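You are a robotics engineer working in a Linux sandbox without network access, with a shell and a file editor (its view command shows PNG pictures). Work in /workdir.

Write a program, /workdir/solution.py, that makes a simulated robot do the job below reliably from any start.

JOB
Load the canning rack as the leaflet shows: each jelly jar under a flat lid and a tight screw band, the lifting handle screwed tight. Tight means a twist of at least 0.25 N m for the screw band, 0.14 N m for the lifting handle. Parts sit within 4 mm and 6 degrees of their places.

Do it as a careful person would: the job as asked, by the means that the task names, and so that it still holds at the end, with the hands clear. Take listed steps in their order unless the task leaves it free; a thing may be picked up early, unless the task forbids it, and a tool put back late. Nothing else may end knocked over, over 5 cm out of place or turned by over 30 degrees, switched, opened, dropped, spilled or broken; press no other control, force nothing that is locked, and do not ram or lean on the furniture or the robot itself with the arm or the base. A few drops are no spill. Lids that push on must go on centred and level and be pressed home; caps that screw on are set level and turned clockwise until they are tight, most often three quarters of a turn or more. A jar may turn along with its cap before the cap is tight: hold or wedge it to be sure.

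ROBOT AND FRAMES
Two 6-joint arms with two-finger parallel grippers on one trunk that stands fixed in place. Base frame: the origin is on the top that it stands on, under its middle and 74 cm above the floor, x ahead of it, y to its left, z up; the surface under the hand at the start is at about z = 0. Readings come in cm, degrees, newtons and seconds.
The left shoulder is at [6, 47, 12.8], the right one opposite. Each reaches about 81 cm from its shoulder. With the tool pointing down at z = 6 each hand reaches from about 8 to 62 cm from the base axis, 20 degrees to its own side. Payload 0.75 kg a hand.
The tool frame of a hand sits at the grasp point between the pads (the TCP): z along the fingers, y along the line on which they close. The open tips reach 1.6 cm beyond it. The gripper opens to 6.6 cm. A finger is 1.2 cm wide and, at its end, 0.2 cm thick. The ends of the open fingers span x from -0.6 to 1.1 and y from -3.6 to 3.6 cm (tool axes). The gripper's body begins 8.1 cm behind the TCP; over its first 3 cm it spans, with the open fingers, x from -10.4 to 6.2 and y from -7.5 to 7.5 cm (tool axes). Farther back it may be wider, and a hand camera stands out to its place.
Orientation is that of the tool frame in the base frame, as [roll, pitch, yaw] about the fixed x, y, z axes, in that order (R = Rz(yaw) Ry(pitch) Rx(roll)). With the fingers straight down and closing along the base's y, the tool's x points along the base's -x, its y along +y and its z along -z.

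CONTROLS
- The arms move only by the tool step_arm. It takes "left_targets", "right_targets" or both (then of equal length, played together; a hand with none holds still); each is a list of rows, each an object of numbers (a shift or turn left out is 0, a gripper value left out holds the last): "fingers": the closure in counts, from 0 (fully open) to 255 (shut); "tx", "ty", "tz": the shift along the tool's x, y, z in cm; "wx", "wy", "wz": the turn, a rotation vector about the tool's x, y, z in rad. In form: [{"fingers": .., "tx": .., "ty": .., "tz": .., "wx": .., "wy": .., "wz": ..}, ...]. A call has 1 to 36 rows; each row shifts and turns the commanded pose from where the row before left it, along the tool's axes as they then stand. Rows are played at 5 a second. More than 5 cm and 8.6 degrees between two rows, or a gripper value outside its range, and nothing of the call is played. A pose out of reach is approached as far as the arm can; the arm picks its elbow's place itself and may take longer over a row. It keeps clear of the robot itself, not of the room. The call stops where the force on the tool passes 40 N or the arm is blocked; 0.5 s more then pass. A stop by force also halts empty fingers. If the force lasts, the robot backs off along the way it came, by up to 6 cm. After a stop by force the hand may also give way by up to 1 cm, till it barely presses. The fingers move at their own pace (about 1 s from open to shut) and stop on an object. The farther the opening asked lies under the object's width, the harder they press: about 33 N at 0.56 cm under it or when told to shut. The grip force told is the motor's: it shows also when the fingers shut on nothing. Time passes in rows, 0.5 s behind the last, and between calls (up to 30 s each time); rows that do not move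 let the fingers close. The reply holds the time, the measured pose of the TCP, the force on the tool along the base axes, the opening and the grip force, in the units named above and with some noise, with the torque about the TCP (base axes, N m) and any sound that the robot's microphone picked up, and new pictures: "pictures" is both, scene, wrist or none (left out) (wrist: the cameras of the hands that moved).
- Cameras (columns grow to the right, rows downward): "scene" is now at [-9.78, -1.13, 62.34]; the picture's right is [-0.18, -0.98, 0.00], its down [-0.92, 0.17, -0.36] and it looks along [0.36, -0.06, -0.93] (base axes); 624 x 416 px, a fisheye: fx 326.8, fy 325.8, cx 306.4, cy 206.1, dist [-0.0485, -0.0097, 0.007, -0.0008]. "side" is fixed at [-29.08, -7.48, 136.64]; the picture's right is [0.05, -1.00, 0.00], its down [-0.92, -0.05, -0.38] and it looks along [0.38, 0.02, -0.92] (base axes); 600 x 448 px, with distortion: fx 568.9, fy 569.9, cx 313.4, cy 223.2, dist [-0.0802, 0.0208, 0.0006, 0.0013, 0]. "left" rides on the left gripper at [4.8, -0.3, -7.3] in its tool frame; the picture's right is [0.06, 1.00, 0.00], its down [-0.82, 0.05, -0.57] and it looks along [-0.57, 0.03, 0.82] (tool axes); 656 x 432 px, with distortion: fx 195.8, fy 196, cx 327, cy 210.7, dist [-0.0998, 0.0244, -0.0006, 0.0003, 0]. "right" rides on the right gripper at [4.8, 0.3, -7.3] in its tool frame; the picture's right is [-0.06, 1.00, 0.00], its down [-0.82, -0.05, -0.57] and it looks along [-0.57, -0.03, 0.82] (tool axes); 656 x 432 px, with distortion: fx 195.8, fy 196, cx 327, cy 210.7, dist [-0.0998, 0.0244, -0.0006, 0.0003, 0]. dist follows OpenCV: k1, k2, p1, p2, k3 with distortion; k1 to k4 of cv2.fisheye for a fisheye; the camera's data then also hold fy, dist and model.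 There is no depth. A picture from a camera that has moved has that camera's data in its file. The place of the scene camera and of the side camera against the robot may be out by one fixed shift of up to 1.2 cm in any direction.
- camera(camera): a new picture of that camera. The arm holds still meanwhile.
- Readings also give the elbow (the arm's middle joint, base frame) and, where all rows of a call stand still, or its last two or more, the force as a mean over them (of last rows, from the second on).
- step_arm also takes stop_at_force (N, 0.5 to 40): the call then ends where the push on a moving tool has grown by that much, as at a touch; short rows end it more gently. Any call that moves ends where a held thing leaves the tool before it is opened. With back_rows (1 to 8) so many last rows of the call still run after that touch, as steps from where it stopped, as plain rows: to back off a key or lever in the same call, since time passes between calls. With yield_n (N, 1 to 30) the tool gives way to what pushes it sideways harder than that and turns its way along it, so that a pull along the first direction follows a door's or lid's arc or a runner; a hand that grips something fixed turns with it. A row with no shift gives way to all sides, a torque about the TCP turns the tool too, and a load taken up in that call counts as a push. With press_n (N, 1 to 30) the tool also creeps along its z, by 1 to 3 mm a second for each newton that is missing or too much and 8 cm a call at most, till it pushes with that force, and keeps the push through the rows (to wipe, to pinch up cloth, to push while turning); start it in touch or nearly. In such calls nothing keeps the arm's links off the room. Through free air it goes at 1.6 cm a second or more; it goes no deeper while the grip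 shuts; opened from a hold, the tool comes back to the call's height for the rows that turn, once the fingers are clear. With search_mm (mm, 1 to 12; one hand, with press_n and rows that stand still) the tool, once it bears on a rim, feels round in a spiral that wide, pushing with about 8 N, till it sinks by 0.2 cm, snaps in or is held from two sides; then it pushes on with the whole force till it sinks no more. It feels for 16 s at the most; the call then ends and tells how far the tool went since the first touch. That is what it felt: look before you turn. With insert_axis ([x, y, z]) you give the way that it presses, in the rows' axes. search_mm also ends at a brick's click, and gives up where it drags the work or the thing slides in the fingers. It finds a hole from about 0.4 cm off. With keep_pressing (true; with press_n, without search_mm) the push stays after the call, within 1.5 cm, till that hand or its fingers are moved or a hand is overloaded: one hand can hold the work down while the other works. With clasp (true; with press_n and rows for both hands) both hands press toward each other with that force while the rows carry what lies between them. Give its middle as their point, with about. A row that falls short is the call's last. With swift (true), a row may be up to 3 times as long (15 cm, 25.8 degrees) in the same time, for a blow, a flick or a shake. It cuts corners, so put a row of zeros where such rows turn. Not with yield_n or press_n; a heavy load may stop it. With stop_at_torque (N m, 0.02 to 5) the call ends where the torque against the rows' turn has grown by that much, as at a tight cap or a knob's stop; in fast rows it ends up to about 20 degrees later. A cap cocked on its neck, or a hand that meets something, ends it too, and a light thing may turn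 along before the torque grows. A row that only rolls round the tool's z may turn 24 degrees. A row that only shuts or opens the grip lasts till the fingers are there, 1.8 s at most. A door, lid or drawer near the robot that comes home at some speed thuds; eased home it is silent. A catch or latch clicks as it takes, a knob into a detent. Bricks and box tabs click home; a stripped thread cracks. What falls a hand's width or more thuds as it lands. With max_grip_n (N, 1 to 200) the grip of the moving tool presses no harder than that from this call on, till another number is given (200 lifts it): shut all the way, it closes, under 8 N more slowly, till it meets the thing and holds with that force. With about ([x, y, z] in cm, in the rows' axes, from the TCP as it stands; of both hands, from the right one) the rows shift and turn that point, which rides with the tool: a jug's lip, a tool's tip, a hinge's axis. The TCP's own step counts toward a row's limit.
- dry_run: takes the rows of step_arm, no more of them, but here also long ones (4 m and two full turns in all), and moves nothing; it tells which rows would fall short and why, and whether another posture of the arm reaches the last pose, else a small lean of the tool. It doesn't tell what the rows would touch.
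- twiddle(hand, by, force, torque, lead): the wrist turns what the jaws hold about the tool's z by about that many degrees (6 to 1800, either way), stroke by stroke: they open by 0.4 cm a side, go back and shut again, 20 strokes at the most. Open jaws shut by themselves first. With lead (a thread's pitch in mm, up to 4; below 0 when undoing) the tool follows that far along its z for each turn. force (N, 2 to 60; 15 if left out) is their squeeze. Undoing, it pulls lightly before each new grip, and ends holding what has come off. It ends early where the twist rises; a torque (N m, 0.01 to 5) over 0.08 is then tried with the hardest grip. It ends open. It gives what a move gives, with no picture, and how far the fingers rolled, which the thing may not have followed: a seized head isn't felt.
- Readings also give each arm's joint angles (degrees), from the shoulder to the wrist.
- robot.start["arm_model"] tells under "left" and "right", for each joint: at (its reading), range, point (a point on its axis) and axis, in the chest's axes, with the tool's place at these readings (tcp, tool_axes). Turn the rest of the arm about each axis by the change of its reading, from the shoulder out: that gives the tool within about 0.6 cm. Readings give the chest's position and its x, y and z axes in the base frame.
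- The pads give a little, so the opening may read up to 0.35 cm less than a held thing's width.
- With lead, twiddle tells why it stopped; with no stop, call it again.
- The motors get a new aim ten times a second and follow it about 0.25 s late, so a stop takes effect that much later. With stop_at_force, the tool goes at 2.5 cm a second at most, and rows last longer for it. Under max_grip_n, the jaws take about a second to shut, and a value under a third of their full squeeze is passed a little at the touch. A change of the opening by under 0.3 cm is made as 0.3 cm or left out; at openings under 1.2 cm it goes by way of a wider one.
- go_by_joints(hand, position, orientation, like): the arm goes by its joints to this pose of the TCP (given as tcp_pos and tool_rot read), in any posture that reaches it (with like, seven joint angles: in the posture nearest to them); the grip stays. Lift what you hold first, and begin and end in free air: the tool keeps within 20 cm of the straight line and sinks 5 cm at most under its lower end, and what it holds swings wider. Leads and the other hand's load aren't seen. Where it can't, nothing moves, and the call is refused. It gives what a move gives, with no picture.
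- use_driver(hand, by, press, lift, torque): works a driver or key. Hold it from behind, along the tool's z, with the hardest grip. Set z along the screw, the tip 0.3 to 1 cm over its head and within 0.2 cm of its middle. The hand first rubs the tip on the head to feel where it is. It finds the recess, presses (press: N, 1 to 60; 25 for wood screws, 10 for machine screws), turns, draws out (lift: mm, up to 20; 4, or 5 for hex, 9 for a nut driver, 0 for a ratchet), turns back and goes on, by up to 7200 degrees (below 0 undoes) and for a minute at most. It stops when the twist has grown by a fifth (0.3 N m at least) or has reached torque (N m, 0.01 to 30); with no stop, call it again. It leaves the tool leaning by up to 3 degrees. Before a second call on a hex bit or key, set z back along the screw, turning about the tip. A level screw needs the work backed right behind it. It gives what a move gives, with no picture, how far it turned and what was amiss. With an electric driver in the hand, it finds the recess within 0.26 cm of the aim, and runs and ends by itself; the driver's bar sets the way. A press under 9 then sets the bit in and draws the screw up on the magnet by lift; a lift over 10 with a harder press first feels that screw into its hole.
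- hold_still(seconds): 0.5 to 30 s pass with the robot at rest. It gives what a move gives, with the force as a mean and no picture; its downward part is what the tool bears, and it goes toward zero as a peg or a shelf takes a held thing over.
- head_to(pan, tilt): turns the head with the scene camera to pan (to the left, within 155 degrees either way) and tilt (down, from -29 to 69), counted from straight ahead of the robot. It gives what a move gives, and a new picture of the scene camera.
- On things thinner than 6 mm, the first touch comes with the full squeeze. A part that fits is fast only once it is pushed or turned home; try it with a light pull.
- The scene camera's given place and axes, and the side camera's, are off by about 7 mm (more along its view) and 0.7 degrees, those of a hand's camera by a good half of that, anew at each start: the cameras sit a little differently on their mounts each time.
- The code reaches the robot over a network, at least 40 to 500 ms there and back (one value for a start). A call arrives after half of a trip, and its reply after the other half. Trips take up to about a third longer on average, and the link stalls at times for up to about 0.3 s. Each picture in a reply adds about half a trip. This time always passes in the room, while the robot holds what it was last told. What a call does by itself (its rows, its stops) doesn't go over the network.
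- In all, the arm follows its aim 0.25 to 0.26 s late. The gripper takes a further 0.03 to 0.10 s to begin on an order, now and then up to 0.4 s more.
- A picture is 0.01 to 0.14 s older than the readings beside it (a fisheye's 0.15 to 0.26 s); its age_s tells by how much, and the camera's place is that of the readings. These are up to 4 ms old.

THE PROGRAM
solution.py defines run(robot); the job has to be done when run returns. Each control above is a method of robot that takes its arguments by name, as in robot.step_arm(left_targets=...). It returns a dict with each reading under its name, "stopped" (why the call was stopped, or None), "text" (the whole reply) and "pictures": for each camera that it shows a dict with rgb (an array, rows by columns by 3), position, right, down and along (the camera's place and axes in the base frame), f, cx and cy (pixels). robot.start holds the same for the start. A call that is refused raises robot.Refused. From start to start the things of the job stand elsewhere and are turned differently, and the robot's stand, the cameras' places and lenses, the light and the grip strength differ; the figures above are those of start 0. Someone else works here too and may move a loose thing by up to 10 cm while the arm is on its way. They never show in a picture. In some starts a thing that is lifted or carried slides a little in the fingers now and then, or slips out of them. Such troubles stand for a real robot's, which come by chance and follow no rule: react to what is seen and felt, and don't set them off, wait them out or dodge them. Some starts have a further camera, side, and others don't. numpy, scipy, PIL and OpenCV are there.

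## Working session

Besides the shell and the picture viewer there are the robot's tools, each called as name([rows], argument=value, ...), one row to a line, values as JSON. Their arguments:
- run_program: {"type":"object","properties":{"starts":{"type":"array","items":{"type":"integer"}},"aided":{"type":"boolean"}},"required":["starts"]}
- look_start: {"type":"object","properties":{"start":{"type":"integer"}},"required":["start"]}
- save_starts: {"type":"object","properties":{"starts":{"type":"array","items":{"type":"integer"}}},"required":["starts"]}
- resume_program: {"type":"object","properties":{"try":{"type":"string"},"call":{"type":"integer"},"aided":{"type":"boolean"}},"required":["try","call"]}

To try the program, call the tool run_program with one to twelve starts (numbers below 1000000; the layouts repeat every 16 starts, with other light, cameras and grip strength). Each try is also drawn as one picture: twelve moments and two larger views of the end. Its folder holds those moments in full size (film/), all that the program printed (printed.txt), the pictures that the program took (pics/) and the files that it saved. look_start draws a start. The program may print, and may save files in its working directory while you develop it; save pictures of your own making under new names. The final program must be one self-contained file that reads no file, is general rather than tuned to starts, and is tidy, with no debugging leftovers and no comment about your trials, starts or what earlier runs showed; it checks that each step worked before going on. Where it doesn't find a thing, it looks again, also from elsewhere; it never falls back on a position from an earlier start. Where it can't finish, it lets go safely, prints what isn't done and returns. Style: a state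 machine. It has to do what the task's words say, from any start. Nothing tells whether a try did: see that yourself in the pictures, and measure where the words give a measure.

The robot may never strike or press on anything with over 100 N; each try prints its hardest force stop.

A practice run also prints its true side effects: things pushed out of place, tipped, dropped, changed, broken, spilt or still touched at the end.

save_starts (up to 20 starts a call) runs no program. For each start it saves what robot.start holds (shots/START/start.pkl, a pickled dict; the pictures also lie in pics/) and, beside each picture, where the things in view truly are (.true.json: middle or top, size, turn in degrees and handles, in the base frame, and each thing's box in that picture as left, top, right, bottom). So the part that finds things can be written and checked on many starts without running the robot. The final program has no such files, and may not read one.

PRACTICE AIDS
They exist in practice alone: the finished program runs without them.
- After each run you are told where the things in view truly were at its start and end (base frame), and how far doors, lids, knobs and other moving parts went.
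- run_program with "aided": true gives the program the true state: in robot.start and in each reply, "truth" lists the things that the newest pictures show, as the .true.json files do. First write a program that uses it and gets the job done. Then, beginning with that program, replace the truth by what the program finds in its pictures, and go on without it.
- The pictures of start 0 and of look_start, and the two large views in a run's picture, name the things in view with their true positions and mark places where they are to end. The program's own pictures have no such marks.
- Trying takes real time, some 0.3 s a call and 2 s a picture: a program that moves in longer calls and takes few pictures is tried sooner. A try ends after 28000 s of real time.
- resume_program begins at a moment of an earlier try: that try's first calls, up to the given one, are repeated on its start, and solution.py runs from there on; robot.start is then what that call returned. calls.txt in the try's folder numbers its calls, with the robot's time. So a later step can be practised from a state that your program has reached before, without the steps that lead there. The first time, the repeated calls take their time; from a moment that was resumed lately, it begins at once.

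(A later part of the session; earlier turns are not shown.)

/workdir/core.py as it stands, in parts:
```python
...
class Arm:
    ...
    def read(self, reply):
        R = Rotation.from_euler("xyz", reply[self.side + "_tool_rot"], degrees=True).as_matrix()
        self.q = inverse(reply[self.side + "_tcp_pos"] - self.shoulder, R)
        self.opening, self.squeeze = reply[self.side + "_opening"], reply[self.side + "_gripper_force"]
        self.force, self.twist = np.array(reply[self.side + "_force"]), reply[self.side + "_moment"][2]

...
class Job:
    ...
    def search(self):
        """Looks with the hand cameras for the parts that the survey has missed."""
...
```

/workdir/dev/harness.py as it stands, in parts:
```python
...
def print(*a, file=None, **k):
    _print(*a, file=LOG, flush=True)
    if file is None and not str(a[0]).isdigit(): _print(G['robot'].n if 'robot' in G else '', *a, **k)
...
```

View /workdir/runs/032_start321/film.png

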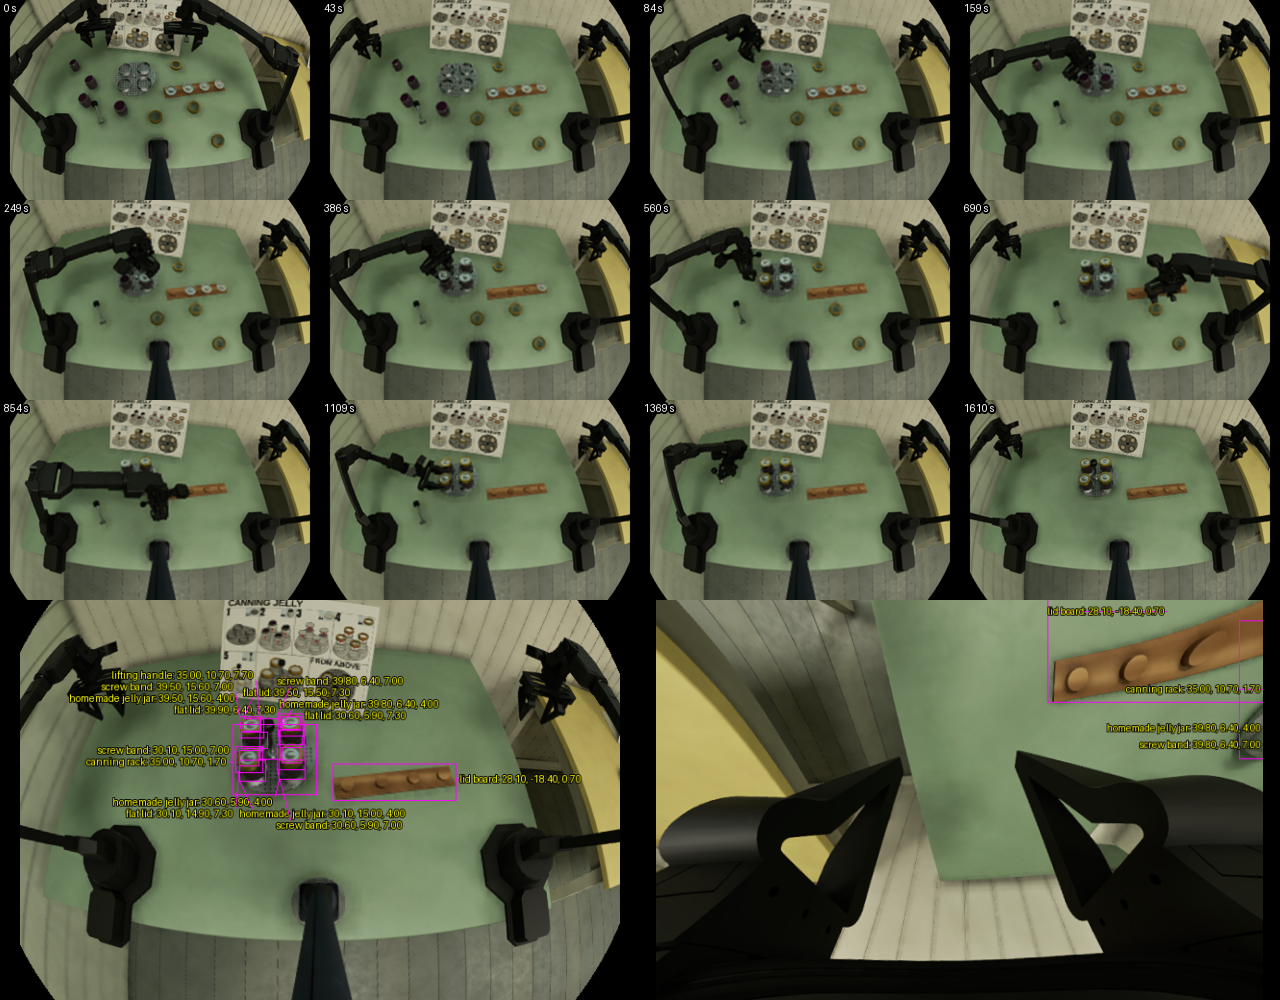

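```bash
cd /workdir; timeout 500 python3 dev/tight.py 024 025 027 2>&1 | cut -c1-190
```

```text
200 1021 steps 3 sweep 12 band 3 jar 1 rel 2 z 7.0 7.0 N 33.0 base 0.09 0.27/0.09 0.48/0.21 0.76/0.62
200 1060 steps 1 sweep 4 band 2 jar 0 rel 2 z 7.0 7.0 N 32.2 base 0.21 0.53/0.70
200 1099 steps 1 sweep 4 band 2 jar 1 rel 1 z 7.0 7.0 N 33.3 base 0.15 0.60/0.38
200 1139 steps 1 sweep 4 band 2 jar 0 rel 2 z 7.0 7.0 N 32.8 base 0.04 0.75/0.40
201 627 steps 3 sweep 12 band 2 jar 0 rel 2 z 7.0 7.0 N 30.7 base 0.21 0.36/0.13 0.50/0.51 0.60/0.59
201 666 steps 12 sweep 48 band 3 jar 1 rel 2 z 7.0 7.0 N 31.2 base -0.02 0.41/0.19 0.32/0.22 0.33/0.24 0.46/0.39 0.40/0.26 0.25/0.24 0.46/0.27 0.54/0.42
201 737 steps 3 sweep 12 band 2 jar 0 rel 2 z 7.0 7.0 N 30.4 base 0.03 0.31/0.15 0.41/0.37 0.53/0.42
201 780 steps 1 sweep 4 band 2 jar 0 rel 2 z 7.0 7.0 N 30.4 base 0.12 0.78/0.37
203 608 steps 1 sweep 4 band 0 jar -1 rel 1 z 7.0 7.0 N 32.1 base -0.17 0.70/0.34
203 649 steps 4 sweep 16 band 3 jar 1 rel 2 z 7.0 7.0 N 31.7 base -0.14 0.34/0.07 0.23/0.01 0.39/0.23 0.58/0.44
203 689 steps 3 sweep 12 band 3 jar 0 rel 3 z 7.0 7.0 N 31.3 base -0.16 0.38/0.14 0.41/0.18 0.64/0.41
203 731 steps 1 sweep 4 band 1 jar 1 rel 0 z 7.0 7.0 N 32.2 base 0.01 0.68/0.38
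204 655 steps 4 sweep 16 band 2 jar -1 rel 3 z 7.0 7.0 N 26.7 base -0.07 0.46/0.15 -0.03/0.04 0.50/0.25 0.73/0.53
204 699 steps 2 sweep 8 band 2 jar 0 rel 2 z 7.0 7.0 N 26.8 base -0.18 0.36/0.14 0.56/0.37
204 741 steps 4 sweep 16 band 5 jar 1 rel 4 z 7.0 7.0 N 26.6 base 0.17 0.05/0.18 0.25/0.30 0.46/0.32 0.65/0.52
204 789 steps 1 sweep 4 band 1 jar 0 rel 1 z 7.0 7.0 N 26.9 base 0.04 0.64/0.40
205 541 steps 1 sweep 4 band 2 jar 1 rel 1 z 7.0 7.0 N 21.0 base -0.06 0.64/0.37
205 583 steps 2 sweep 8 band 3 jar 0 rel 3 z 7.0 7.0 N 20.5 base -0.13 0.41/0.23 0.53/0.36
205 623 steps 4 sweep 16 band 2 jar 0 rel 2 z 7.0 7.0 N 21.0 base 0.08 0.19/0.04 0.19/0.13 0.47/0.56 0.59/0.58
205 667 steps 4 sweep 16 band 2 jar 0 rel 2 z 7.0 7.0 N 20.9 base 0.01 0.41/0.10 0.46/0.21 0.65/0.27 0.69/0.38
206 584 steps 1 sweep 4 band 1 jar 0 rel 1 z 7.0 7.0 N 28.1 base 0.07 0.67/0.38
206 624 steps 1 sweep 4 band 2 jar 0 rel 2 z 7.0 7.0 N 28.0 base -0.07 0.53/0.35
206 661 steps 4 sweep 16 band 2 jar 1 rel 1 z 7.0 7.0 N 27.8 base -0.01 0.45/0.37 0.29/0.28 0.27/0.27 0.51/0.41
206 706 steps 1 sweep 4 band 3 jar 1 rel 2 z 7.0 7.0 N 28.2 base 0.14 0.77/0.53
207 629 steps 3 sweep 12 band 2 jar 0 rel 2 z 7.0 7.0 N 33.0 base -0.02 0.32/0.17 0.56/0.24 0.76/0.47
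207 673 steps 6 sweep 24 band 4 jar 1 rel 3 z 7.0 7.0 N 32.9 base 0.01 0.46/0.28 0.50/0.47 0.49/0.47 0.45/0.32 0.46/0.39 0.64/0.57
207 722 steps 3 sweep 12 band 3 jar 1 rel 2 z 7.0 7.0 N 33.3 base 0.16 0.31/0.17 0.42/0.33 0.77/0.75
207 761 steps 1 sweep 4 band 2 jar 0 rel 2 z 7.0 7.0 N 33.0 base 0.15 0.75/0.63
208 719 steps 4 sweep 16 band 3 jar 1 rel 2 z 7.0 7.0 N 32.7 base 0.07 0.53/0.26 0.40/0.28 0.49/0.43 0.58/0.49
208 759 steps 4 sweep 16 band 1 jar 0 rel 1 z 7.0 7.0 N 32.4 base -0.04 0.46/0.32 0.51/0.22 0.44/0.28 0.61/0.43
208 804 steps 1 sweep 4 band 1 jar -1 rel 2 z 7.0 7.0 N 32.8 base -0.11 0.71/0.43
208 845 steps 2 sweep 8 band 6 jar 1 rel 5 z 7.0 7.0 N 32.8 base -0.05 0.54/0.04 0.92/0.51
209 666 steps 2 sweep 8 band 5 jar 1 rel 4 z 7.0 7.0 N 32.7 base -0.18 0.42/0.34 0.86/0.41
209 714 steps 5 sweep 20 band 2 jar 0 rel 2 z 7.0 7.0 N 32.8 base -0.22 0.49/0.29 0.38/0.32 0.13/0.25 0.50/0.38 0.70/0.36
209 763 steps 2 sweep 8 band 3 jar 0 rel 3 z 7.0 7.0 N 32.6 base 0.26 0.61/0.17 0.78/0.47
209 801 steps 1 sweep 4 band 2 jar 0 rel 2 z 7.0 7.0 N 33.3 base 0.14 0.74/0.40
210 816 steps 1 sweep 4 band 1 jar 0 rel 1 z 7.0 7.0 N 29.4 base -0.12 0.57/0.52
210 852 steps 1 sweep 4 band 1 jar 0 rel 1 z 7.0 7.0 N 30.1 base -0.15 0.60/0.37
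210 895 steps 4 sweep 16 band 1 jar 0 rel 1 z 7.0 7.0 N 30.1 base -0.01 0.65/0.24 0.61/0.31 0.58/0.32 0.64/0.39
210 937 steps 3 sweep 12 band 2 jar 0 rel 2 z 7.0 7.0 N 29.6 base 0.07 0.29/0.04 0.40/0.19 0.63/0.42
211 618 steps 1 sweep 4 band 2 jar 0 rel 2 z 7.0 7.0 N 32.7 base -0.03 0.84/0.40
211 658 steps 1 sweep 4 band 3 jar 1 rel 2 z 7.0 7.0 N 32.8 base 0.02 0.67/0.48
211 698 steps 2 sweep 8 band 3 jar 1 rel 2 z 7.0 7.0 N 33.2 base 0.07 0.51/0.25 0.57/0.47
211 742 steps 1 sweep 4 band 2 jar 0 rel 2 z 7.0 7.0 N 32.9 base -0.02 0.62/0.36
202 901 steps 3 sweep 12 band 3 jar 0 rel 3 z 7.0 7.0 N 32.4 base -0.01 0.29/0.23 0.49/0.26 0.70/0.48
202 947 steps 3 sweep 12 band 3 jar 1 rel 2 z 7.0 7.0 N 32.7 base 0.07 0.26/0.20 0.64/0.37 0.70/0.55
202 990 steps 4 sweep 16 band 3 jar 0 rel 3 z 7.0 7.0 N 33.0 base -0.22 0.62/0.17 0.63/0.17 0.49/0.28 0.94/0.45
202 1031 steps 2 sweep 8 band 4 jar 0 rel 4 z 7.0 7.0 N 32.8 base -0.05 0.55/0.24 0.83/0.53
205 532 steps 1 sweep 4 band 2 jar 1 rel 1 z 7.0 7.0 N 20.7 base 0.01 0.77/0.53
205 575 steps 16 sweep 64 band 2 jar 1 rel 1 z 7.0 7.0 N 21.0 base -0.2 0.56/0.26 0.42/0.36 0.44/0.25 0.42/0.24 0.51/0.27 0.46/0.28 0.44/0.28 0.42/0.25
205 646 steps 2 sweep 8 band 2 jar 0 rel 2 z 7.0 7.0 N 21.0 base 0.13 0.38/0.21 0.67/0.57
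205 683 steps 3 sweep 12 band 3 jar 0 rel 3 z 7.0 7.0 N 21.4 base 0.02 0.45/0.15 0.70/0.35 0.74/0.44
212 766 steps 5 sweep 20 band 3 jar 1 rel 2 z 7.0 7.0 N 24.8 base 0.01 0.43/0.28 0.50/0.27 0.48/0.28 0.36/0.22 0.76/0.62
212 818 steps 3 sweep 12 band 4 jar 0 rel 4 z 7.0 7.0 N 25.1 base -0.15 0.42/0.15 0.44/0.18 0.61/0.39
212 861 steps 2 sweep 8 band 3 jar 0 rel 3 z 7.0 7.0 N 25.3 base -0.2 0.57/0.19 0.90/0.46
212 904 steps 12 sweep 48 band 2 jar 0 rel 2 z 7.0 7.0 N 24.7 base -0.22 0.60/0.30 0.48/0.23 0.31/0.20 0.44/0.27 0.52/0.35 0.52/0.35 0.33/0.27 0.39/0.24
213 695 steps 1 sweep 4 band 2 jar 1 rel 1 z 7.0 7.0 N 29.5 base 0.05 0.60/0.42
213 731 steps 1 sweep 4 band 2 jar -1 rel 3 z 7.0 7.0 N 28.7 base 0.09 0.76/0.78
213 771 steps 5 sweep 20 band 4 jar 1 rel 3 z 7.0 7.0 N 28.6 base -0.09 0.72/0.20 0.63/0.24 0.50/0.19 0.60/0.35 0.65/0.50
213 822 steps 8 sweep 32 band 5 jar 0 rel 5 z 7.0 7.0 N 28.2 base -0.16 0.41/0.23 0.41/0.28 0.49/0.29 0.53/0.40 0.55/0.33 0.42/0.37 0.51/0.37 0.57/0.50
214 648 steps 3 sweep 12 band 4 jar 1 rel 3 z 7.0 7.0 N 24.5 base 0.12 0.34/0.09 0.55/0.20 0.70/0.49
214 691 steps 12 sweep 48 band 4 jar 1 rel 3 z 7.0 7.0 N 25.3 base -0.08 0.30/0.04 0.42/0.20 0.51/0.34 0.52/0.46 0.34/0.14 0.49/0.33 0.48/0.36 0.54/0.41
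214 752 steps 7 sweep 28 band 3 jar 1 rel 2 z 7.0 7.0 N 24.9 base 0.0 0.23/0.07 0.51/0.35 0.61/0.34 0.46/0.32 0.27/0.26 0.53/0.54 0.58/0.67
214 805 steps 4 sweep 16 band 2 jar -1 rel 3 z 7.0 7.0 N 24.4 base 0.13 0.46/0.11 0.42/0.07 0.51/0.23 0.86/0.47
215 595 steps 2 sweep 8 band 4 jar 0 rel 4 z 7.0 7.0 N 31.5 base -0.17 0.67/0.14 1.09/0.49
215 633 steps 12 sweep 48 band 4 jar 1 rel 3 z 7.0 7.0 N 31.9 base 0.04 0.57/0.32 0.48/0.31 0.32/0.24 0.53/0.33 0.61/0.25 0.46/0.27 0.43/0.27 0.50/0.31
215 693 steps 4 sweep 16 band 3 jar 0 rel 3 z 7.0 7.0 N 32.1 base 0.0 0.35/0.28 0.37/0.31 0.45/0.26 0.70/0.59
215 736 steps 1 sweep 4 band 2 jar 1 rel 1 z 7.0 7.0 N 31.5 base 0.17 0.71/0.46
216 706 steps 1 sweep 4 band 2 jar 1 rel 1 z 7.0 7.0 N 32.8 base 0.13 0.61/0.64
216 746 steps 2 sweep 8 band 3 jar 0 rel 3 z 7.0 7.0 N 33.4 base 0.04 0.51/0.45 0.75/0.60
216 783 steps 1 sweep 4 band 2 jar 1 rel 1 z 7.0 7.0 N 32.6 base 0.15 0.66/0.48
216 820 steps 4 sweep 16 band 4 jar 1 rel 3 z 7.0 7.0 N 32.5 base 0.19 0.30/0.09 0.36/0.18 0.54/0.44 0.74/0.56
217 624 steps 3 sweep 12 band 3 jar 1 rel 2 z 7.0 7.0 N 33.2 base 0.05 0.33/0.11 0.46/0.16 0.71/0.49
217 669 steps 4 sweep 16 band 3 jar 1 rel 2 z 7.0 7.0 N 32.5 base 0.17 0.38/0.27 0.38/0.30 0.50/0.42 0.69/0.56
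217 715 steps 8 sweep 32 band 3 jar 0 rel 3 z 7.0 7.0 N 33.1 base 0.07 0.43/0.13 0.40/0.19 0.44/0.29 0.74/0.38 0.52/0.49 0.49/0.44 0.64/0.35 0.80/0.50
217 769 steps 1 sweep 4 band 2 jar 0 rel 2 z 7.0 7.0 N 32.8 base 0.0 0.76/0.49
205 536 steps 3 sweep 12 band 2 jar 0 rel 2 z 7.0 7.0 N 21.2 base -0.17 0.55/0.23 0.67/0.38 0.82/0.52
205 578 steps 13 sweep 52 band 5 jar 1 rel 4 z 7.0 7.0 N 20.2 base -0.23 0.42/0.32 0.59/0.38 0.51/0.38 0.44/0.30 0.48/0.27 0.54/0.34 0.50/0.36 0.57/0.39
205 642 steps 18 sweep 72 band 3 jar 0 rel 3 z 7.0 7.0 N 21.0 base -0.08 0.46/0.35 0.45/0.33 0.17/0.05 0.40/0.24 0.50/0.38 0.46/0.37 0.37/0.39 0.42/0.30
205 708 steps 6 sweep 24 band 2 jar 0 rel 2 z 7.0 7.0 N 20.9 base -0.1 0.61/0.35 0.55/0.27 0.47/0.28 0.39/0.27 0.50/0.30 0.71/0.43
212 758 steps 3 sweep 12 band 2 jar 1 rel 1 z 7.0 7.0 N 24.8 base -0.13 0.38/0.37 0.48/0.46 0.61/0.57
212 799 steps 5 sweep 20 band 3 jar 0 rel 3 z 7.0 7.0 N 25.3 base -0.19 0.43/0.26 0.43/0.28 0.39/0.21 0.48/0.27 0.74/0.39
212 845 steps 3 sweep 12 band 4 jar 0 rel 4 z 7.0 7.0 N 24.8 base -0.04 0.39/0.13 0.69/0.29 0.79/0.52
212 893 steps 1 sweep 4 band 2 jar 0 rel 2 z 7.0 7.0 N 24.8 base 0.13 0.58/0.61
214 660 steps 8 sweep 32 band 2 jar 0 rel 2 z 7.0 7.0 N 24.2 base 0.08 0.63/0.24 0.62/0.26 0.54/0.21 0.38/0.25 0.33/0.21 0.48/0.21 0.63/0.37 0.61/0.39
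214 712 steps 6 sweep 24 band 2 jar 1 rel 1 z 7.0 7.0 N 24.9 base -0.02 0.54/0.30 0.51/0.21 0.42/0.15 0.35/0.24 0.46/0.31 0.60/0.48
214 754 steps 18 sweep 72 band 3 jar 1 rel 2 z 7.0 7.0 N 24.7 base 0.19 0.47/0.40 0.47/0.32 0.31/0.20 0.27/0.15 0.34/0.26 0.55/0.42 0.54/0.38 0.45/0.28
214 822 steps 2 sweep 8 band 3 jar 0 rel 3 z 7.0 7.0 N 24.6 base 0.08 0.47/0.17 0.76/0.42
215 593 steps 3 sweep 12 band 1 jar -1 rel 2 z 7.0 7.0 N 31.3 base -0.13 0.40/0.03 0.64/0.25 0.83/0.44
215 632 steps 5 sweep 20 band 2 jar 0 rel 2 z 7.0 7.0 N 31.9 base 0.13 0.56/0.29 0.47/0.27 0.25/0.21 0.48/0.37 0.63/0.44
215 675 steps 2 sweep 8 band 5 jar 1 rel 4 z 7.0 7.0 N 31.5 base -0.05 0.50/0.51 0.71/0.73
215 718 steps 2 sweep 8 band 3 jar 1 rel 2 z 7.0 7.0 N 32.3 base -0.01 0.61/0.33 0.80/0.59
301 547 steps 1 sweep 4 band 2 jar 0 rel 2 z 7.0 7.0 N 33.1 base -0.12 0.85/0.49
301 589 steps 1 sweep 4 band 3 jar 0 rel 3 z 7.0 7.0 N 32.4 base -0.05 0.92/0.61
301 628 steps 1 sweep 4 band 2 jar 0 rel 2 z 7.0 7.0 N 33.1 base -0.09 0.62/0.39
301 670 steps 3 sweep 12 band 3 jar 0 rel 3 z 7.0 7.0 N 33.1 base -0.07 0.38/0.35 0.46/0.32 0.63/0.50
303 602 steps 4 sweep 16 band 3 jar 0 rel 3 z 7.0 7.0 N 32.8 base -0.02 0.64/0.31 0.61/0.29 0.44/0.22 0.80/0.43
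303 647 steps 5 sweep 20 band 3 jar 1 rel 2 z 7.0 7.0 N 32.7 base -0.02 0.65/0.38 0.63/0.38 0.52/0.36 0.42/0.28 0.57/0.55
303 691 steps 4 sweep 16 band 2 jar 0 rel 2 z 7.0 7.0 N 32.1 base -0.23 0.26/0.19 0.38/0.18 0.51/0.45 0.71/0.44
303 736 steps 1 sweep 4 band 2 jar 0 rel 2 z 7.0 7.0 N 32.5 base 0.11 0.73/0.42
```

View /tmp/m.png

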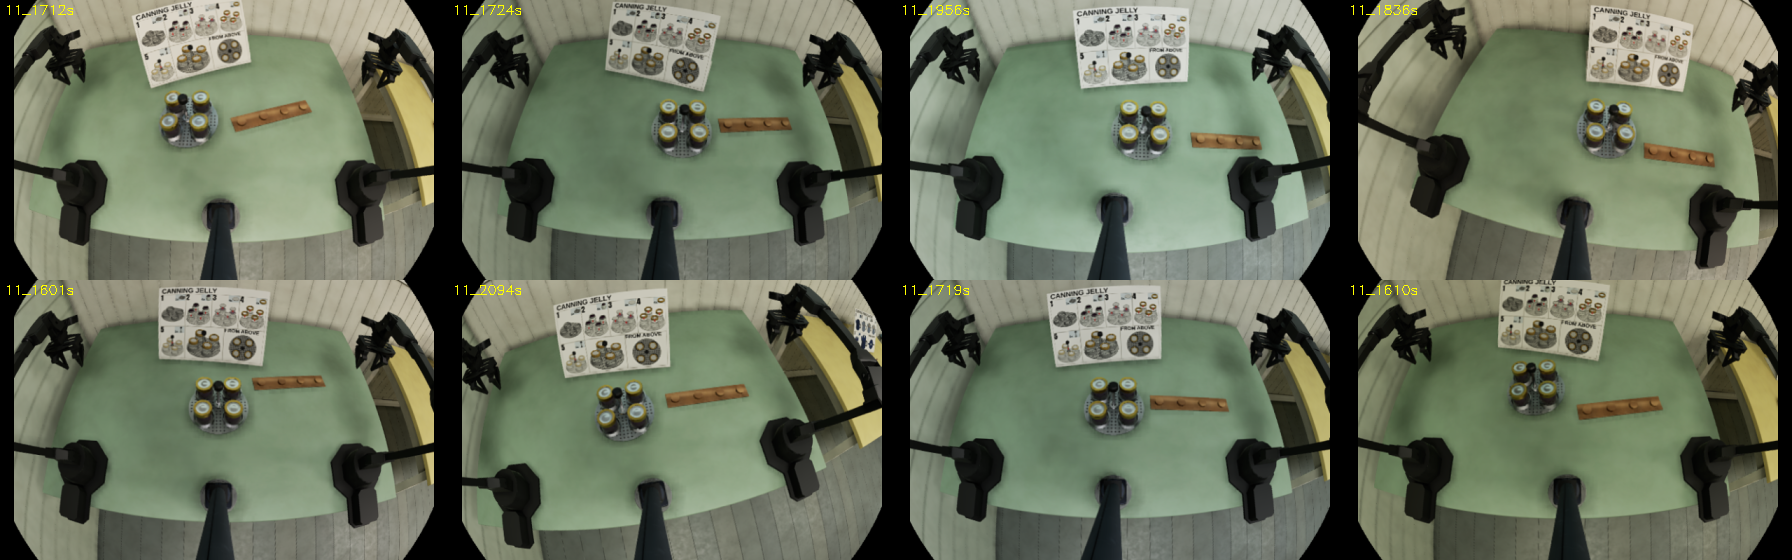

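```bash
cd /workdir; python3 - <<'EOF'
import re,glob,numpy as np
for d in sorted(glob.glob('runs/02[457]_*')):
    L=open(d+'/verbose.txt').read().split('\n')
    idx=[i for i,l in enumerate(L) if re.match(r'\d+ t=\d+ screw_handle',l)]
    if not idx: continue
    tw=[];N=None
    for l in L[idx[-1]+1:]:
        if re.match(r'\d+ t=',l): break
        m=re.search(r'screw q6 (\S+) .* f (\S+) F .* twist (\S+)',l)
        if m: tw.append(float(m.group(3)))
        m=re.search(r'grip \w+ \S+ (\S+) moved',l)
        if m: N=m.group(1)
    if tw: print(d[5:],'N',N,'steps',len(tw),'free median %.2f sd %.2f'%(np.median(tw[:-6]),np.std(tw[:-6])),'last',tw[-7:])
EOF
```

```text
024_start200 N 32.6 steps 109 free median 0.05 sd 0.02 last [0.07, 0.1, 0.09, 0.22, 0.24, 0.25, 0.44]
024_start203 N 32.0 steps 108 free median 0.06 sd 0.02 last [0.04, 0.06, 0.06, 0.23, 0.23, 0.27, 0.32]
024_start204 N 27.1 steps 109 free median 0.07 sd 0.02 last [0.06, 0.06, 0.17, 0.2, 0.24, 0.15, 0.32]
024_start205 N 21.4 steps 117 free median 0.06 sd 0.04 last [0.19, 0.14, 0.2, 0.0, 0.12, 0.15, 0.49]
024_start206 N 28.3 steps 107 free median 0.06 sd 0.02 last [0.06, 0.07, 0.07, 0.07, 0.1, 0.23, 0.28]
024_start208 N 32.9 steps 108 free median 0.06 sd 0.02 last [0.12, 0.06, 0.09, 0.22, 0.17, 0.22, 0.29]
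024_start209 N 32.8 steps 107 free median 0.06 sd 0.02 last [0.03, 0.04, 0.06, 0.05, 0.12, 0.25, 0.39]
024_start210 N None steps 1 free median nan sd nan last [0.31]
024_start211 N 32.7 steps 106 free median 0.07 sd 0.02 last [0.09, 0.09, 0.07, 0.05, 0.12, 0.26, 0.28]
025_start202 N 33.3 steps 108 free median 0.05 sd 0.03 last [0.03, 0.04, 0.03, 0.17, 0.22, 0.18, 0.25]
025_start205 N 20.7 steps 108 free median 0.06 sd 0.03 last [0.08, 0.07, 0.07, 0.17, 0.25, 0.24, 0.28]
025_start212 N 24.9 steps 107 free median 0.03 sd 0.03 last [-0.02, 0.05, 0.0, 0.04, 0.22, 0.26, 0.42]
025_start213 N 28.4 steps 106 free median 0.08 sd 0.04 last [0.14, 0.16, 0.09, 0.09, 0.11, 0.25, 0.34]
025_start214 N 25.2 steps 106 free median 0.08 sd 0.03 last [0.06, 0.08, 0.09, 0.1, 0.11, 0.14, 0.28]
025_start215 N 32.1 steps 109 free median 0.06 sd 0.02 last [0.06, 0.11, 0.22, 0.27, 0.25, 0.19, 0.25]
025_start216 N 33.3 steps 108 free median 0.06 sd 0.02 last [0.06, 0.04, 0.08, 0.16, 0.26, 0.25, 0.4]
025_start217 N 33.2 steps 107 free median 0.04 sd 0.02 last [0.05, 0.03, 0.03, 0.03, 0.22, 0.23, 0.28]
027_start205 N 21.6 steps 108 free median 0.06 sd 0.03 last [0.03, 0.06, 0.09, 0.18, 0.23, 0.26, 0.27]
027_start212 N None steps 1 free median nan sd nan last [0.29]
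027_start214 N 25.0 steps 106 free median 0.07 sd 0.03 last [0.05, 0.06, 0.05, 0.06, 0.13, 0.2, 0.3]
027_start215 N 32.4 steps 106 free median 0.06 sd 0.02 last [0.04, 0.06, 0.08, 0.04, 0.08, 0.16, 0.31]
027_start301 N 32.7 steps 107 free median 0.06 sd 0.02 last [0.06, 0.06, 0.06, 0.07, 0.22, 0.27, 0.29]
027_start303 N 32.8 steps 108 free median 0.05 sd 0.02 last [0.04, 0.04, 0.02, 0.21, 0.24, 0.26, 0.28]
numpy/_core/fromnumeric.py:3860: RuntimeWarning: Mean of empty slice.
  return _methods._mean(a, axis=axis, dtype=dtype,
numpy/_core/_methods.py:144: RuntimeWarning: invalid value encountered in scalar divide
  ret = ret.dtype.type(ret / rcount)
numpy/_core/_methods.py:222: RuntimeWarning: Degrees of freedom <= 0 for slice
  ret = _var(a, axis=axis, dtype=dtype, out=out, ddof=ddof,
numpy/_core/_methods.py:180: RuntimeWarning: invalid value encountered in divide
  arrmean = um.true_divide(arrmean, div, out=arrmean,
numpy/_core/_methods.py:214: RuntimeWarning: invalid value encountered in scalar divide
  ret = ret.dtype.type(ret / rcount)
```

```bash
cd /workdir && md5sum solution.py && wc -l solution.py && ls && grep -n "def tighten_band" -A 75 src/f_job.py
```

```text
c6133e74a841992a5eb9ff1a7b84123d  solution.py
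2311 solution.py
__pycache__
build.sh
core.py
dev
mont.py
old
pics
runs
shots
solution.py
src
start0
tools_overview.py
563:    def tighten_band(self):
564-        """One hand holds the jar while the other twists its band tight."""
565-        number = self.number
566-        self.unchecked = BAND, number
567-        band = self.see_part(self.take_over(self.nearest(self.room.place(number))), BAND, number)
568-        plan = band and self.room.plan_two_hands(band.p)
569-        if plan is None:
570-            raise Trouble("there is no way to hold the jar and its band")
571-        (holder, *hold), (turner, heading, elevation) = plan
572-        point, slips = at_height(band.p, TURN_Z), 0
573-        self.park(self.arm)
574-        self.reach_in(holder, JAR, *side_pose(at_height(band.p, HOLD_Z), *hold))
575-        self.reach_in(turner, BAND, *side_pose(point, heading + SWEEP, elevation))
576-        for sweeps in range(MAX_SWEEPS):
577-            if sweeps:
578-                turner.release()
579-                back = heading + np.linspace(-SWEEP, SWEEP, 4)[1:]
580-                turner.follow([turner.model.joints(*side_pose(point, turn, elevation)) for turn in back])
581-                self.grip(turner, BAND, *side_pose(point, heading + SWEEP, elevation), BAND.width)
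582-            held, turned = self.twist_against(holder, turner, point, heading, elevation)
583-            slips += held + turned > 0.8 * (HOLDER_TWIST + TURNER_TWIST)
584-            if (held > HOLDER_TWIST and turned > TURNER_TWIST) or slips == 3:
585-                self.tight[BAND, number] = held
586-                break
587-        for arm in (turner, holder):
588-            self.withdraw(arm, 6)
589-            self.park(arm)
590-        if (BAND, number) not in self.tight:
591-            raise Trouble("the band does not get tight")
592-        return self.choose
593-
594-    def reach_in(self, arm, kind, p, R):
595-        high, behind, near, _ = way_in(p, R)
596-        self.swing(arm, *high)
597-        arm.move(*behind)
598-        arm.move(*near, step=1.0)
599-        self.grip(arm, kind, p, R, kind.width)
600-
601-    def twist_against(self, holder, turner, point, heading, elevation):
602-        """One short sweep of the turning hand; the greatest twists that the two hands then feel against each other."""
603-        twists = []
604-        for turn in np.linspace(SWEEP, -SWEEP, 7)[1:]:
605-            holder.read(turner.follow([turner.model.joints(*side_pose(point, heading + turn, elevation))], 2, free=False))
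606-            twists.append((-holder.twist, turner.twist))
607-            if -holder.twist > HOLDER_TWIST and turner.twist > TURNER_TWIST:
608-                return twists[-1]
609-        return max(twists, key=sum)
610-
611-    def screw_handle(self):
612-        """Screws the handle onto the stud till the twist rises, then pressing so that the rack does not turn along."""
613-        arm, axis, stiff = self.arm, self.room.place(STUD), 0
614-        for _ in range(MAX_HANDLE_STEPS):
615-            slid = arm.p[2] < SEAT_Z[HANDLE] + HANDLE.grip - 0.7
616-            if slid or arm.aim[5] > JOINT_HIGH[5] - 3 * DEG:
617-                self.wind_back(arm, HANDLE, axis)
618-            roll = min(arm.aim[5] + (7 if stiff else 14) * DEG, JOINT_HIGH[5])
619-            arm.screw(axis, roll, (FIRM_PRESS + stiff) * arm.squeeze / FULL_SQUEEZE if stiff else LIGHT_PRESS)
620-            stiff = stiff + 1 if arm.twist > 0.6 * HANDLE_TWIST else 0
621-            if arm.twist > HANDLE_TWIST or (stiff > 3 and arm.twist > 0.75 * HANDLE_TWIST):
622-                self.tight[HANDLE, STUD] = arm.twist
623-                self.withdraw(arm, 3.5)
624-                return self.choose
625-            if stiff > 5:
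626-                break
627-        raise Trouble("the handle does not get tight")
628-
629-    # ------------------------------------------------------------ states: ending, well or not
630-
631-    def recover(self):
632-        """Frees the hands that carry nothing, then starts again from a fresh look at the table."""
633-        for arm in sorted(self.arms, key=lambda arm: -arm.p[2]):
634-            arm.relax()
635-            if arm.load is not None and arm.still_holds():
636-                self.fumbles += 1
637-            elif arm.p[2] < self.room.ceiling() + TIP + 1 or arm.opening < FULL_OPENING - 0.3:
638-                self.withdraw(arm, 6 if lean(-arm.R[:, 2]) > 12 * DEG else 3)
```

```bash
cd /workdir && sed -n 1,330p src/f_job.py
```

```text
# ---------------------------------------------------------------- the job

class Job:
    """The state machine: each state is a method that returns the next state."""

    def __init__(self, robot):
        self.robot = robot
        self.calibration = Calibration()
        self.arms = [Arm(robot, side, self.calibration) for side in ("left", "right")]
        self.room = Room(self.calibration, self.arms)
        self.calibrated, self.tight, self.rounds = set(), {}, Counter()
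        self.arm = self.thing = self.number = self.unchecked = self.last_seen = None
        self.troubles = self.fumbles = self.searches = self.progress = self.idle = 0
        self.state = self.survey

    def step(self):
        try:
            self.state = self.state()
        except Exception as trouble:
            print(f"{self.state.__name__}: {trouble}")
            self.troubles, self.idle = self.troubles + 1, self.idle + 3
            self.room.mishaps += [arm.model.tool(arm.goal) for arm in self.arms]
            if self.thing is not None:
                self.room.upset.add(self.thing.kind)
                self.last_seen = self.arm.p if self.arm.load is None else self.arm.load.carried(self.arm.p, self.arm.R).middle
            self.state = self.recover
        self.idle += 1
        if len(self.room.racked) + len(self.tight) > self.progress:
            self.progress, self.idle, self.searches = len(self.room.racked) + len(self.tight), 0, 0
            self.room.mishaps.clear()
        if self.state and self.idle > PATIENCE:
            self.state = self.give_up

    # ------------------------------------------------------------ getting about

    def other(self, arm):
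        return self.arms[arm is self.arms[0]]

    def nearest(self, point):
        return min(self.arms, key=lambda arm: gap(arm.shoulder, point))

    def cruising_height(self, arm):
        depth = TIP if arm.load is None else max(TIP, -(outline_of(arm.load) @ arm.R[2]).min())
        return self.room.ceiling() + 1.5 + depth

    def room_along(self, arm, path):
        other, poses = self.other(arm), [arm.model.tool(q) for q in path]
        tree = cKDTree(arm_shape(other, other.p, other.R))
        between = min(tree.query(arm_shape(arm, *pose), distance_upper_bound=5)[0].min() for pose in poses)
        return min(self.room.clearance(arm, poses, load=arm.load), between - 1)

    def detours(self, arm, p, R):
        """Ways to a pose by way of a higher one nearer the shoulder."""
        ends = (arm.p, arm.R), (p, R)
        bearings = [share * arm.bearing(end) for share in (1, 0.7) for end in (p, arm.p)]
        for radius, height, bearing, (end, turned) in product((35, 27, 20), (26, 36), bearings, ends):
            way = arm.swing(arm.polar(bearing, radius, height), rot_z(bearing - arm.bearing(end)) @ turned)
            if np.all(way[-1] > JOINT_LOW - 0.05) and np.all(way[-1] < JOINT_HIGH + 0.05):
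                yield way + arm.swing(p, R, way[-1])

    def clearest(self, arm, ways, p, R):
        """The first of some ways to a pose, or of the detours, that has room enough, or else the one with the most."""
        best = -0.5, None
        for way in chain(ways, self.detours(arm, p, R)):
            room = self.room_along(arm, way)
            if room > min(1.4, self.room_along(arm, way[:1] + way[-1:]) - 0.3) and room > 0:
                return way
            best = max(best, (room, way), key=lambda option: option[0])
        if best[1] is None:
            raise Trouble(f"the {arm.side} hand finds no clear way")
        return best[1]

    def rise(self, arm, height):
        above = at_height(arm.p, height)
        if arm.p[2] < height - 0.5:
            arm.move(above, arm.eased(above, arm.R))

    def travel(self, arm, p, R):
        """Takes a hand that points down up, over everything and down to a pose."""
        height = self.cruising_height(arm)
        self.rise(arm, height)
        over = at_height(p, max(p[2], height))
        R_over, detour = arm.eased(over, R), []
        for end, turned in ((arm.p, arm.R), (over, R)):
            point = arm.polar(arm.bearing(end), 30, max(end[2], 16))
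            detour += arm.arc(point, turned, detour[-1] if detour else None)
        path = self.clearest(arm, [arm.arc(over, R_over), detour + arm.arc(over, R_over, detour[-1])], over, R_over)
        arm.follow(path + (arm.line(p, arm.eased(p, R), 1.5, path[-1]) if p[2] < over[2] else []))

    def swing(self, arm, p, R):
        """Changes between upright and slanting poses."""
        arm.follow(self.clearest(arm, [arm.swing(p, R)], p, R))

    def park(self, arm):
        p, R = arm.polar(0, 28, 22), facing(0)
        if lean(-arm.R[:, 2]) > 42 * DEG or abs(arm.q[3]) > 60 * DEG:
            self.rise(arm, 16)
            self.swing(arm, p, R)
        elif np.linalg.norm(arm.p - p) > 2 or angle_between(arm.R, R) > 10 * DEG:
            self.travel(arm, p, R)

    def take_over(self, arm):
        self.park(self.other(arm))
        self.arm = arm
        return arm

    def withdraw(self, arm, distance, opening=FULL_OPENING):
        """Opens the hand and draws it back along its fingers."""
        arm.release(opening)
        arm.move(arm.p - distance * arm.R[:, 2], arm.R, step=0.8)

    # ------------------------------------------------------------ looking

    def scan(self, point):
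        """Looks with the nearest hand for parts round a point of the table."""
        arm = self.take_over(self.nearest(point))
        radius = gap(point, arm.shoulder)
        for bearing, reach in product(arm.bearing(point) * np.array([1, 0.6, 0.3]), radius - np.array([8, 18, 28])):
            p, R = arm.polar(bearing, np.clip(reach, 24, 48), 21), facing(bearing, 25 * DEG * (radius < 28))
            if self.room.clearance(arm, [(p, R)], load=arm.load) > 1.5:
                self.travel(arm, p, R)
                return self.room.refresh(arm.look(), point)
        return []

    def look_round(self, kind, point):
        """Looks at a place from all sides for parts of a kind, however they lie."""
        arm, views = self.take_over(self.nearest(point)), []
        height, inward = max(14, self.cruising_height(arm)), towards(heading_of([28, 0, 0] - point))
        for turn in np.arange(150, -151, -60) * DEG * np.sign(wrap(arm.heading - arm.bearing(arm.p)) + 1e-9):
            way = towards(arm.bearing(point) + turn)
            for stand in (point - 3 * way + shift * inward for shift in (0, 3, 6, 10)):
                bearing, radius = arm.bearing(stand), gap(stand, arm.shoulder)
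                p = arm.polar(bearing, np.clip(radius, 23.5 - 2.5 * np.cos(turn), 57), height)
                R = facing(bearing + np.clip(wrap(heading_of(point + way - p) - bearing), -160 * DEG, 160 * DEG))
                if self.room.clearance(arm, [(p, arm.eased(p, R))], load=arm.load) > 1:
                    self.travel(arm, p, R)
                    views.append(arm.look())
                    break
        if len(views) > 1:
            self.room.examine(views, kind, point, 0.05 * min(self.searches, 3))

    def hints(self, kind):
        """Places where a missing part may be, the likeliest first."""
        rack = self.calibration.rack
        yield from self.room.suspects(kind)
        if kind in self.room.upset:
            yield from [self.last_seen] if self.last_seen is not None else []
            yield from [rack] + [rack + 8 * towards(self.calibration.rack_turn + turn * DEG) for turn in range(0, 360, 60)]
        for y in (0, 20, 40, 60, -20, -40, -60):
            for x in (2, 21, 40, 56):
                if kind in self.room.missing() and all(gap((x, y), arm.shoulder) > 12 for arm in self.arms):
                    self.scan(np.array([x, y, 0.0]))
                    yield from self.room.suspects(kind)

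    def spot_again(self, arm, thing):
        """Measures a loose part where it was last seen; None if it is no longer there."""
        seen = self.room.refresh(arm.look(), thing.middle)
        return next((other for other in seen if other.kind is thing.kind and gap(other.middle, thing.middle) < 4), None)

    def view_place(self, arm, number):
        """Looks at a place of the rack from its outer side, so that nothing held hides it; also tells if the rack was seen."""
        def awkwardness(heading):
            beside = at_height(target + 4.5 * towards(heading), height)
            return 3 * (not arm.reaches(beside, facing(heading))) - min(gap(beside, self.calibration.rack), 10)

        target, height = self.room.place(number), self.cruising_height(arm) + 1.5
        for heading in sorted(arm.bearing(target) + np.array([160, -160, 120, -120, 80, -80, 40, -40, 0]) * DEG, key=awkwardness)[:6]:
            p, R = at_height(self.room.place(number) + 4.5 * towards(heading), height), facing(heading)
            if self.room.clearance(arm, [(p, arm.eased(p, R))], load=arm.load) > 1:
                self.travel(arm, p, R)
                view = arm.look()
                self.calibration.loosen_rack(0.15, 0.5 * DEG)
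                yield view, arm.check_rack(view)

    def see_part(self, arm, kind, number):
        """Measures a part in the rack and notes where it is; None if it isn't there."""
        for tries, (view, _) in enumerate(islice(self.view_place(arm, number), 3)):
            guess = Thing(kind, at_height(self.room.place(number), (TOUCH_Z[kind] + SEAT_Z[kind]) / 2))
            thing = measure(view, guess, spread=1.0 + 0.6 * tries)
            if thing is not None and (kind is LID or gap(thing.p, guess.p) < 0.7):
                self.room.record(number, thing)
                return thing
        return None

    def see_load(self, arm, view):
        if not arm.still_holds():
            raise Trouble(f"the {arm.load.kind.name} has left the fingers")
        arm.load = measure_held(view, arm.load, arm.p, arm.R)

    # ------------------------------------------------------------ gripping and setting down

    def grip(self, arm, kind, p, R, width, slack=0.5):
        """Lines the hand up with a grip, goes in along the fingers and closes them."""
        arm.settle(p - R[:, 2] * ((p - arm.p) @ R[:, 2]), R, across=0.12, along=0.5)
        if arm.creep(p, R, R[:, 2], step=0.6) > slack:
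            raise Trouble(f"the fingers met something at the {kind.name}")
        arm.close_on(kind, width)

    def lift(self, arm, thing):
        """Takes up a part that has just been gripped, and so drawn between the fingers."""
        load = thing.relative(arm.p, arm.R)
        crosswise = abs(load.axis[1]) < 0.7
        arm.load = posed_at(load.kind, load.middle * [1, 0, 1], unit(load.axis * [crosswise, not crosswise, crosswise]))
        self.fumbles = 0
        arm.move(arm.p + 2 * UP, arm.R, step=0.7)

    def set_down(self, arm, point, heading, entry, wary=False):
        """Lowers the load onto point, lined up from the height entry on; if it catches, a little to either side.

        Tells whether it is down: a wary hand keeps a load that it sees to be ill held.
        """
        self.travel(arm, *pose_for(arm.load, at_height(point, entry + 1.5), heading))
        for aim in [point, *(point + 0.2 * CIRCLE[[0, 6, 3, 9]])]:
            if arm.load.kind is not LID:
                self.see_load(arm, arm.look())
            if wary and ill_held(arm.load):
                return False
            p, R = pose_for(arm.load, at_height(aim, entry + 0.5), heading)
            arm.move(p, R, step=0.5)
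            arm.settle(p, R)
            if arm.creep(*pose_for(arm.load, aim - 0.1 * UP, heading), -UP, step=0.45) < 0.5:
                return True
            arm.move(p + UP, R, step=0.5)
        raise Trouble(f"the {arm.load.kind.name} does not come down")

    def let_go(self, arm, kind):
        self.withdraw(arm, kind.height - kind.grip + TIP + 1)

    def wind_back(self, arm, kind, axis):
        """Grips a part that is being screwed on anew, crosswise to the last grip so as to centre it."""
        arm.release(min(kind.width + 1.5, FULL_OPENING))
        for roll in (270 * DEG, 0):
            arm.settle(at_height(axis, SEAT_Z[kind] + kind.grip + 0.2), facing(arm.heading), across=0.17, along=0.25)
            if roll:
                arm.relax()
                arm.roll_to(max(arm.aim[5] - roll, JOINT_LOW[5]))
        arm.close_on(kind, kind.width)

    # ------------------------------------------------------------ states: taking stock

    def survey(self):
        """Finds the rack, the loose parts and what else stands about, with the arms out of the way."""
        for arm in sorted(self.arms, key=lambda arm: -arm.sign * arm.p[1]):
            self.park(arm)
        scene = View(self.robot.head_to(pan=(0, 12, -12)[self.troubles % 3], tilt=62)["pictures"]["scene"])
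        rack, ready = find_rack(scene), len(self.calibrated) == 2
        if rack is None and not ready:
            raise Trouble("the rack is not to be seen")
        if rack is not None and gap(rack, self.calibration.rack) > 4:
            self.calibration.put_rack(rack)
        elif rack is not None and ready:
            scene.p += self.calibration.rack - rack
        self.room.survey(scene)
        if not ready:
            return self.calibrate
        return self.search if self.room.missing() else self.choose

    def calibrate(self):
        """Lets each hand look at the rack's holes and at its own fingers."""
        for arm in sorted(set(self.arms) - self.calibrated, key=lambda arm: gap(arm.shoulder, self.calibration.rack)):
            self.take_over(arm)
            views, sightings = [], 0
            for short, aside, z, turn, pitch in CALIBRATION_POSES:
                rack = self.calibration.rack
                bearing = arm.bearing(rack)
                p = arm.polar(bearing, min(gap(rack, arm.shoulder), 52) - short, z) + aside * towards(bearing + np.pi / 2)
                self.travel(arm, p, facing(bearing + turn * DEG, pitch * DEG))
                views.append(arm.look())
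                sightings += arm.check_rack(views[-1])
                if sightings >= 4 and arm.model.add_fingers(views, arm.opening):
                    self.calibrated.add(arm)
                    break
            else:
                raise Trouble(f"the {arm.side} hand does not see the rack well")
        return self.survey

    def search(self):
        """Looks with the hand cameras for the parts that the survey has missed."""
        for kind in self.room.missing():
            tried = []
            for point in self.hints(kind):
                if kind in self.room.missing() and all(gap(point, other) > 4 for other in tried):
                    tried.append(point)
                    self.look_round(kind, point)
        if self.room.missing():
            self.searches += 1
            self.room.upset.update(self.room.missing())
            self.room.phantoms.clear()
        return self.choose

    def inspect(self):
        """Checks the place of the rack that was last worked on."""
        kind, number = self.unchecked
        holder = next((arm for arm in self.arms if arm.load is not None), None)
        seen = self.see_part(self.take_over(holder or self.nearest(self.room.place(number))), kind, number)
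        self.unchecked, self.number = None, number
        if seen is None:
            self.tight.pop((kind, number), None)
            self.thing = self.room.racked.pop((kind, number), None)
            if self.thing is not None:
                raise Trouble(f"the {kind.name} is not in its place")
        elif kind is LID and gap(seen.p, self.room.part(JAR, number).p) > 0.33:
            del self.room.racked[kind, number]
            seen.astray = True
            self.room.update([seen], [])
        elif seen.p[2] > SEAT_Z[kind] + 0.25:
            self.tight.pop((kind, number), None)
        return self.choose

    # ------------------------------------------------------------ states: what to do next

    def choose(self):
        """Picks the next step in the leaflet's order."""
        if self.unchecked:
            return self.inspect
        if self.room.plan_shift() is not None and not any(arm.load for arm in self.arms):
            return self.draw_rack
        for arm in self.arms:
            if arm.load is not None:
                self.take_over(arm)
                return self.deliver
        for kind in LEAFLET_ORDER:
            slack = [number for number in self.slack(kind) if (kind, number) in self.room.racked]
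            for number in slack:
                self.thing, self.number = self.room.part(kind, number), number
                if kind is HANDLE or (self.thing.p[2] > SEAT_Z[BAND] + 0.17 and self.rounds[number] < 2):
                    return self.take_hold
            if self.room.empty(kind):
```

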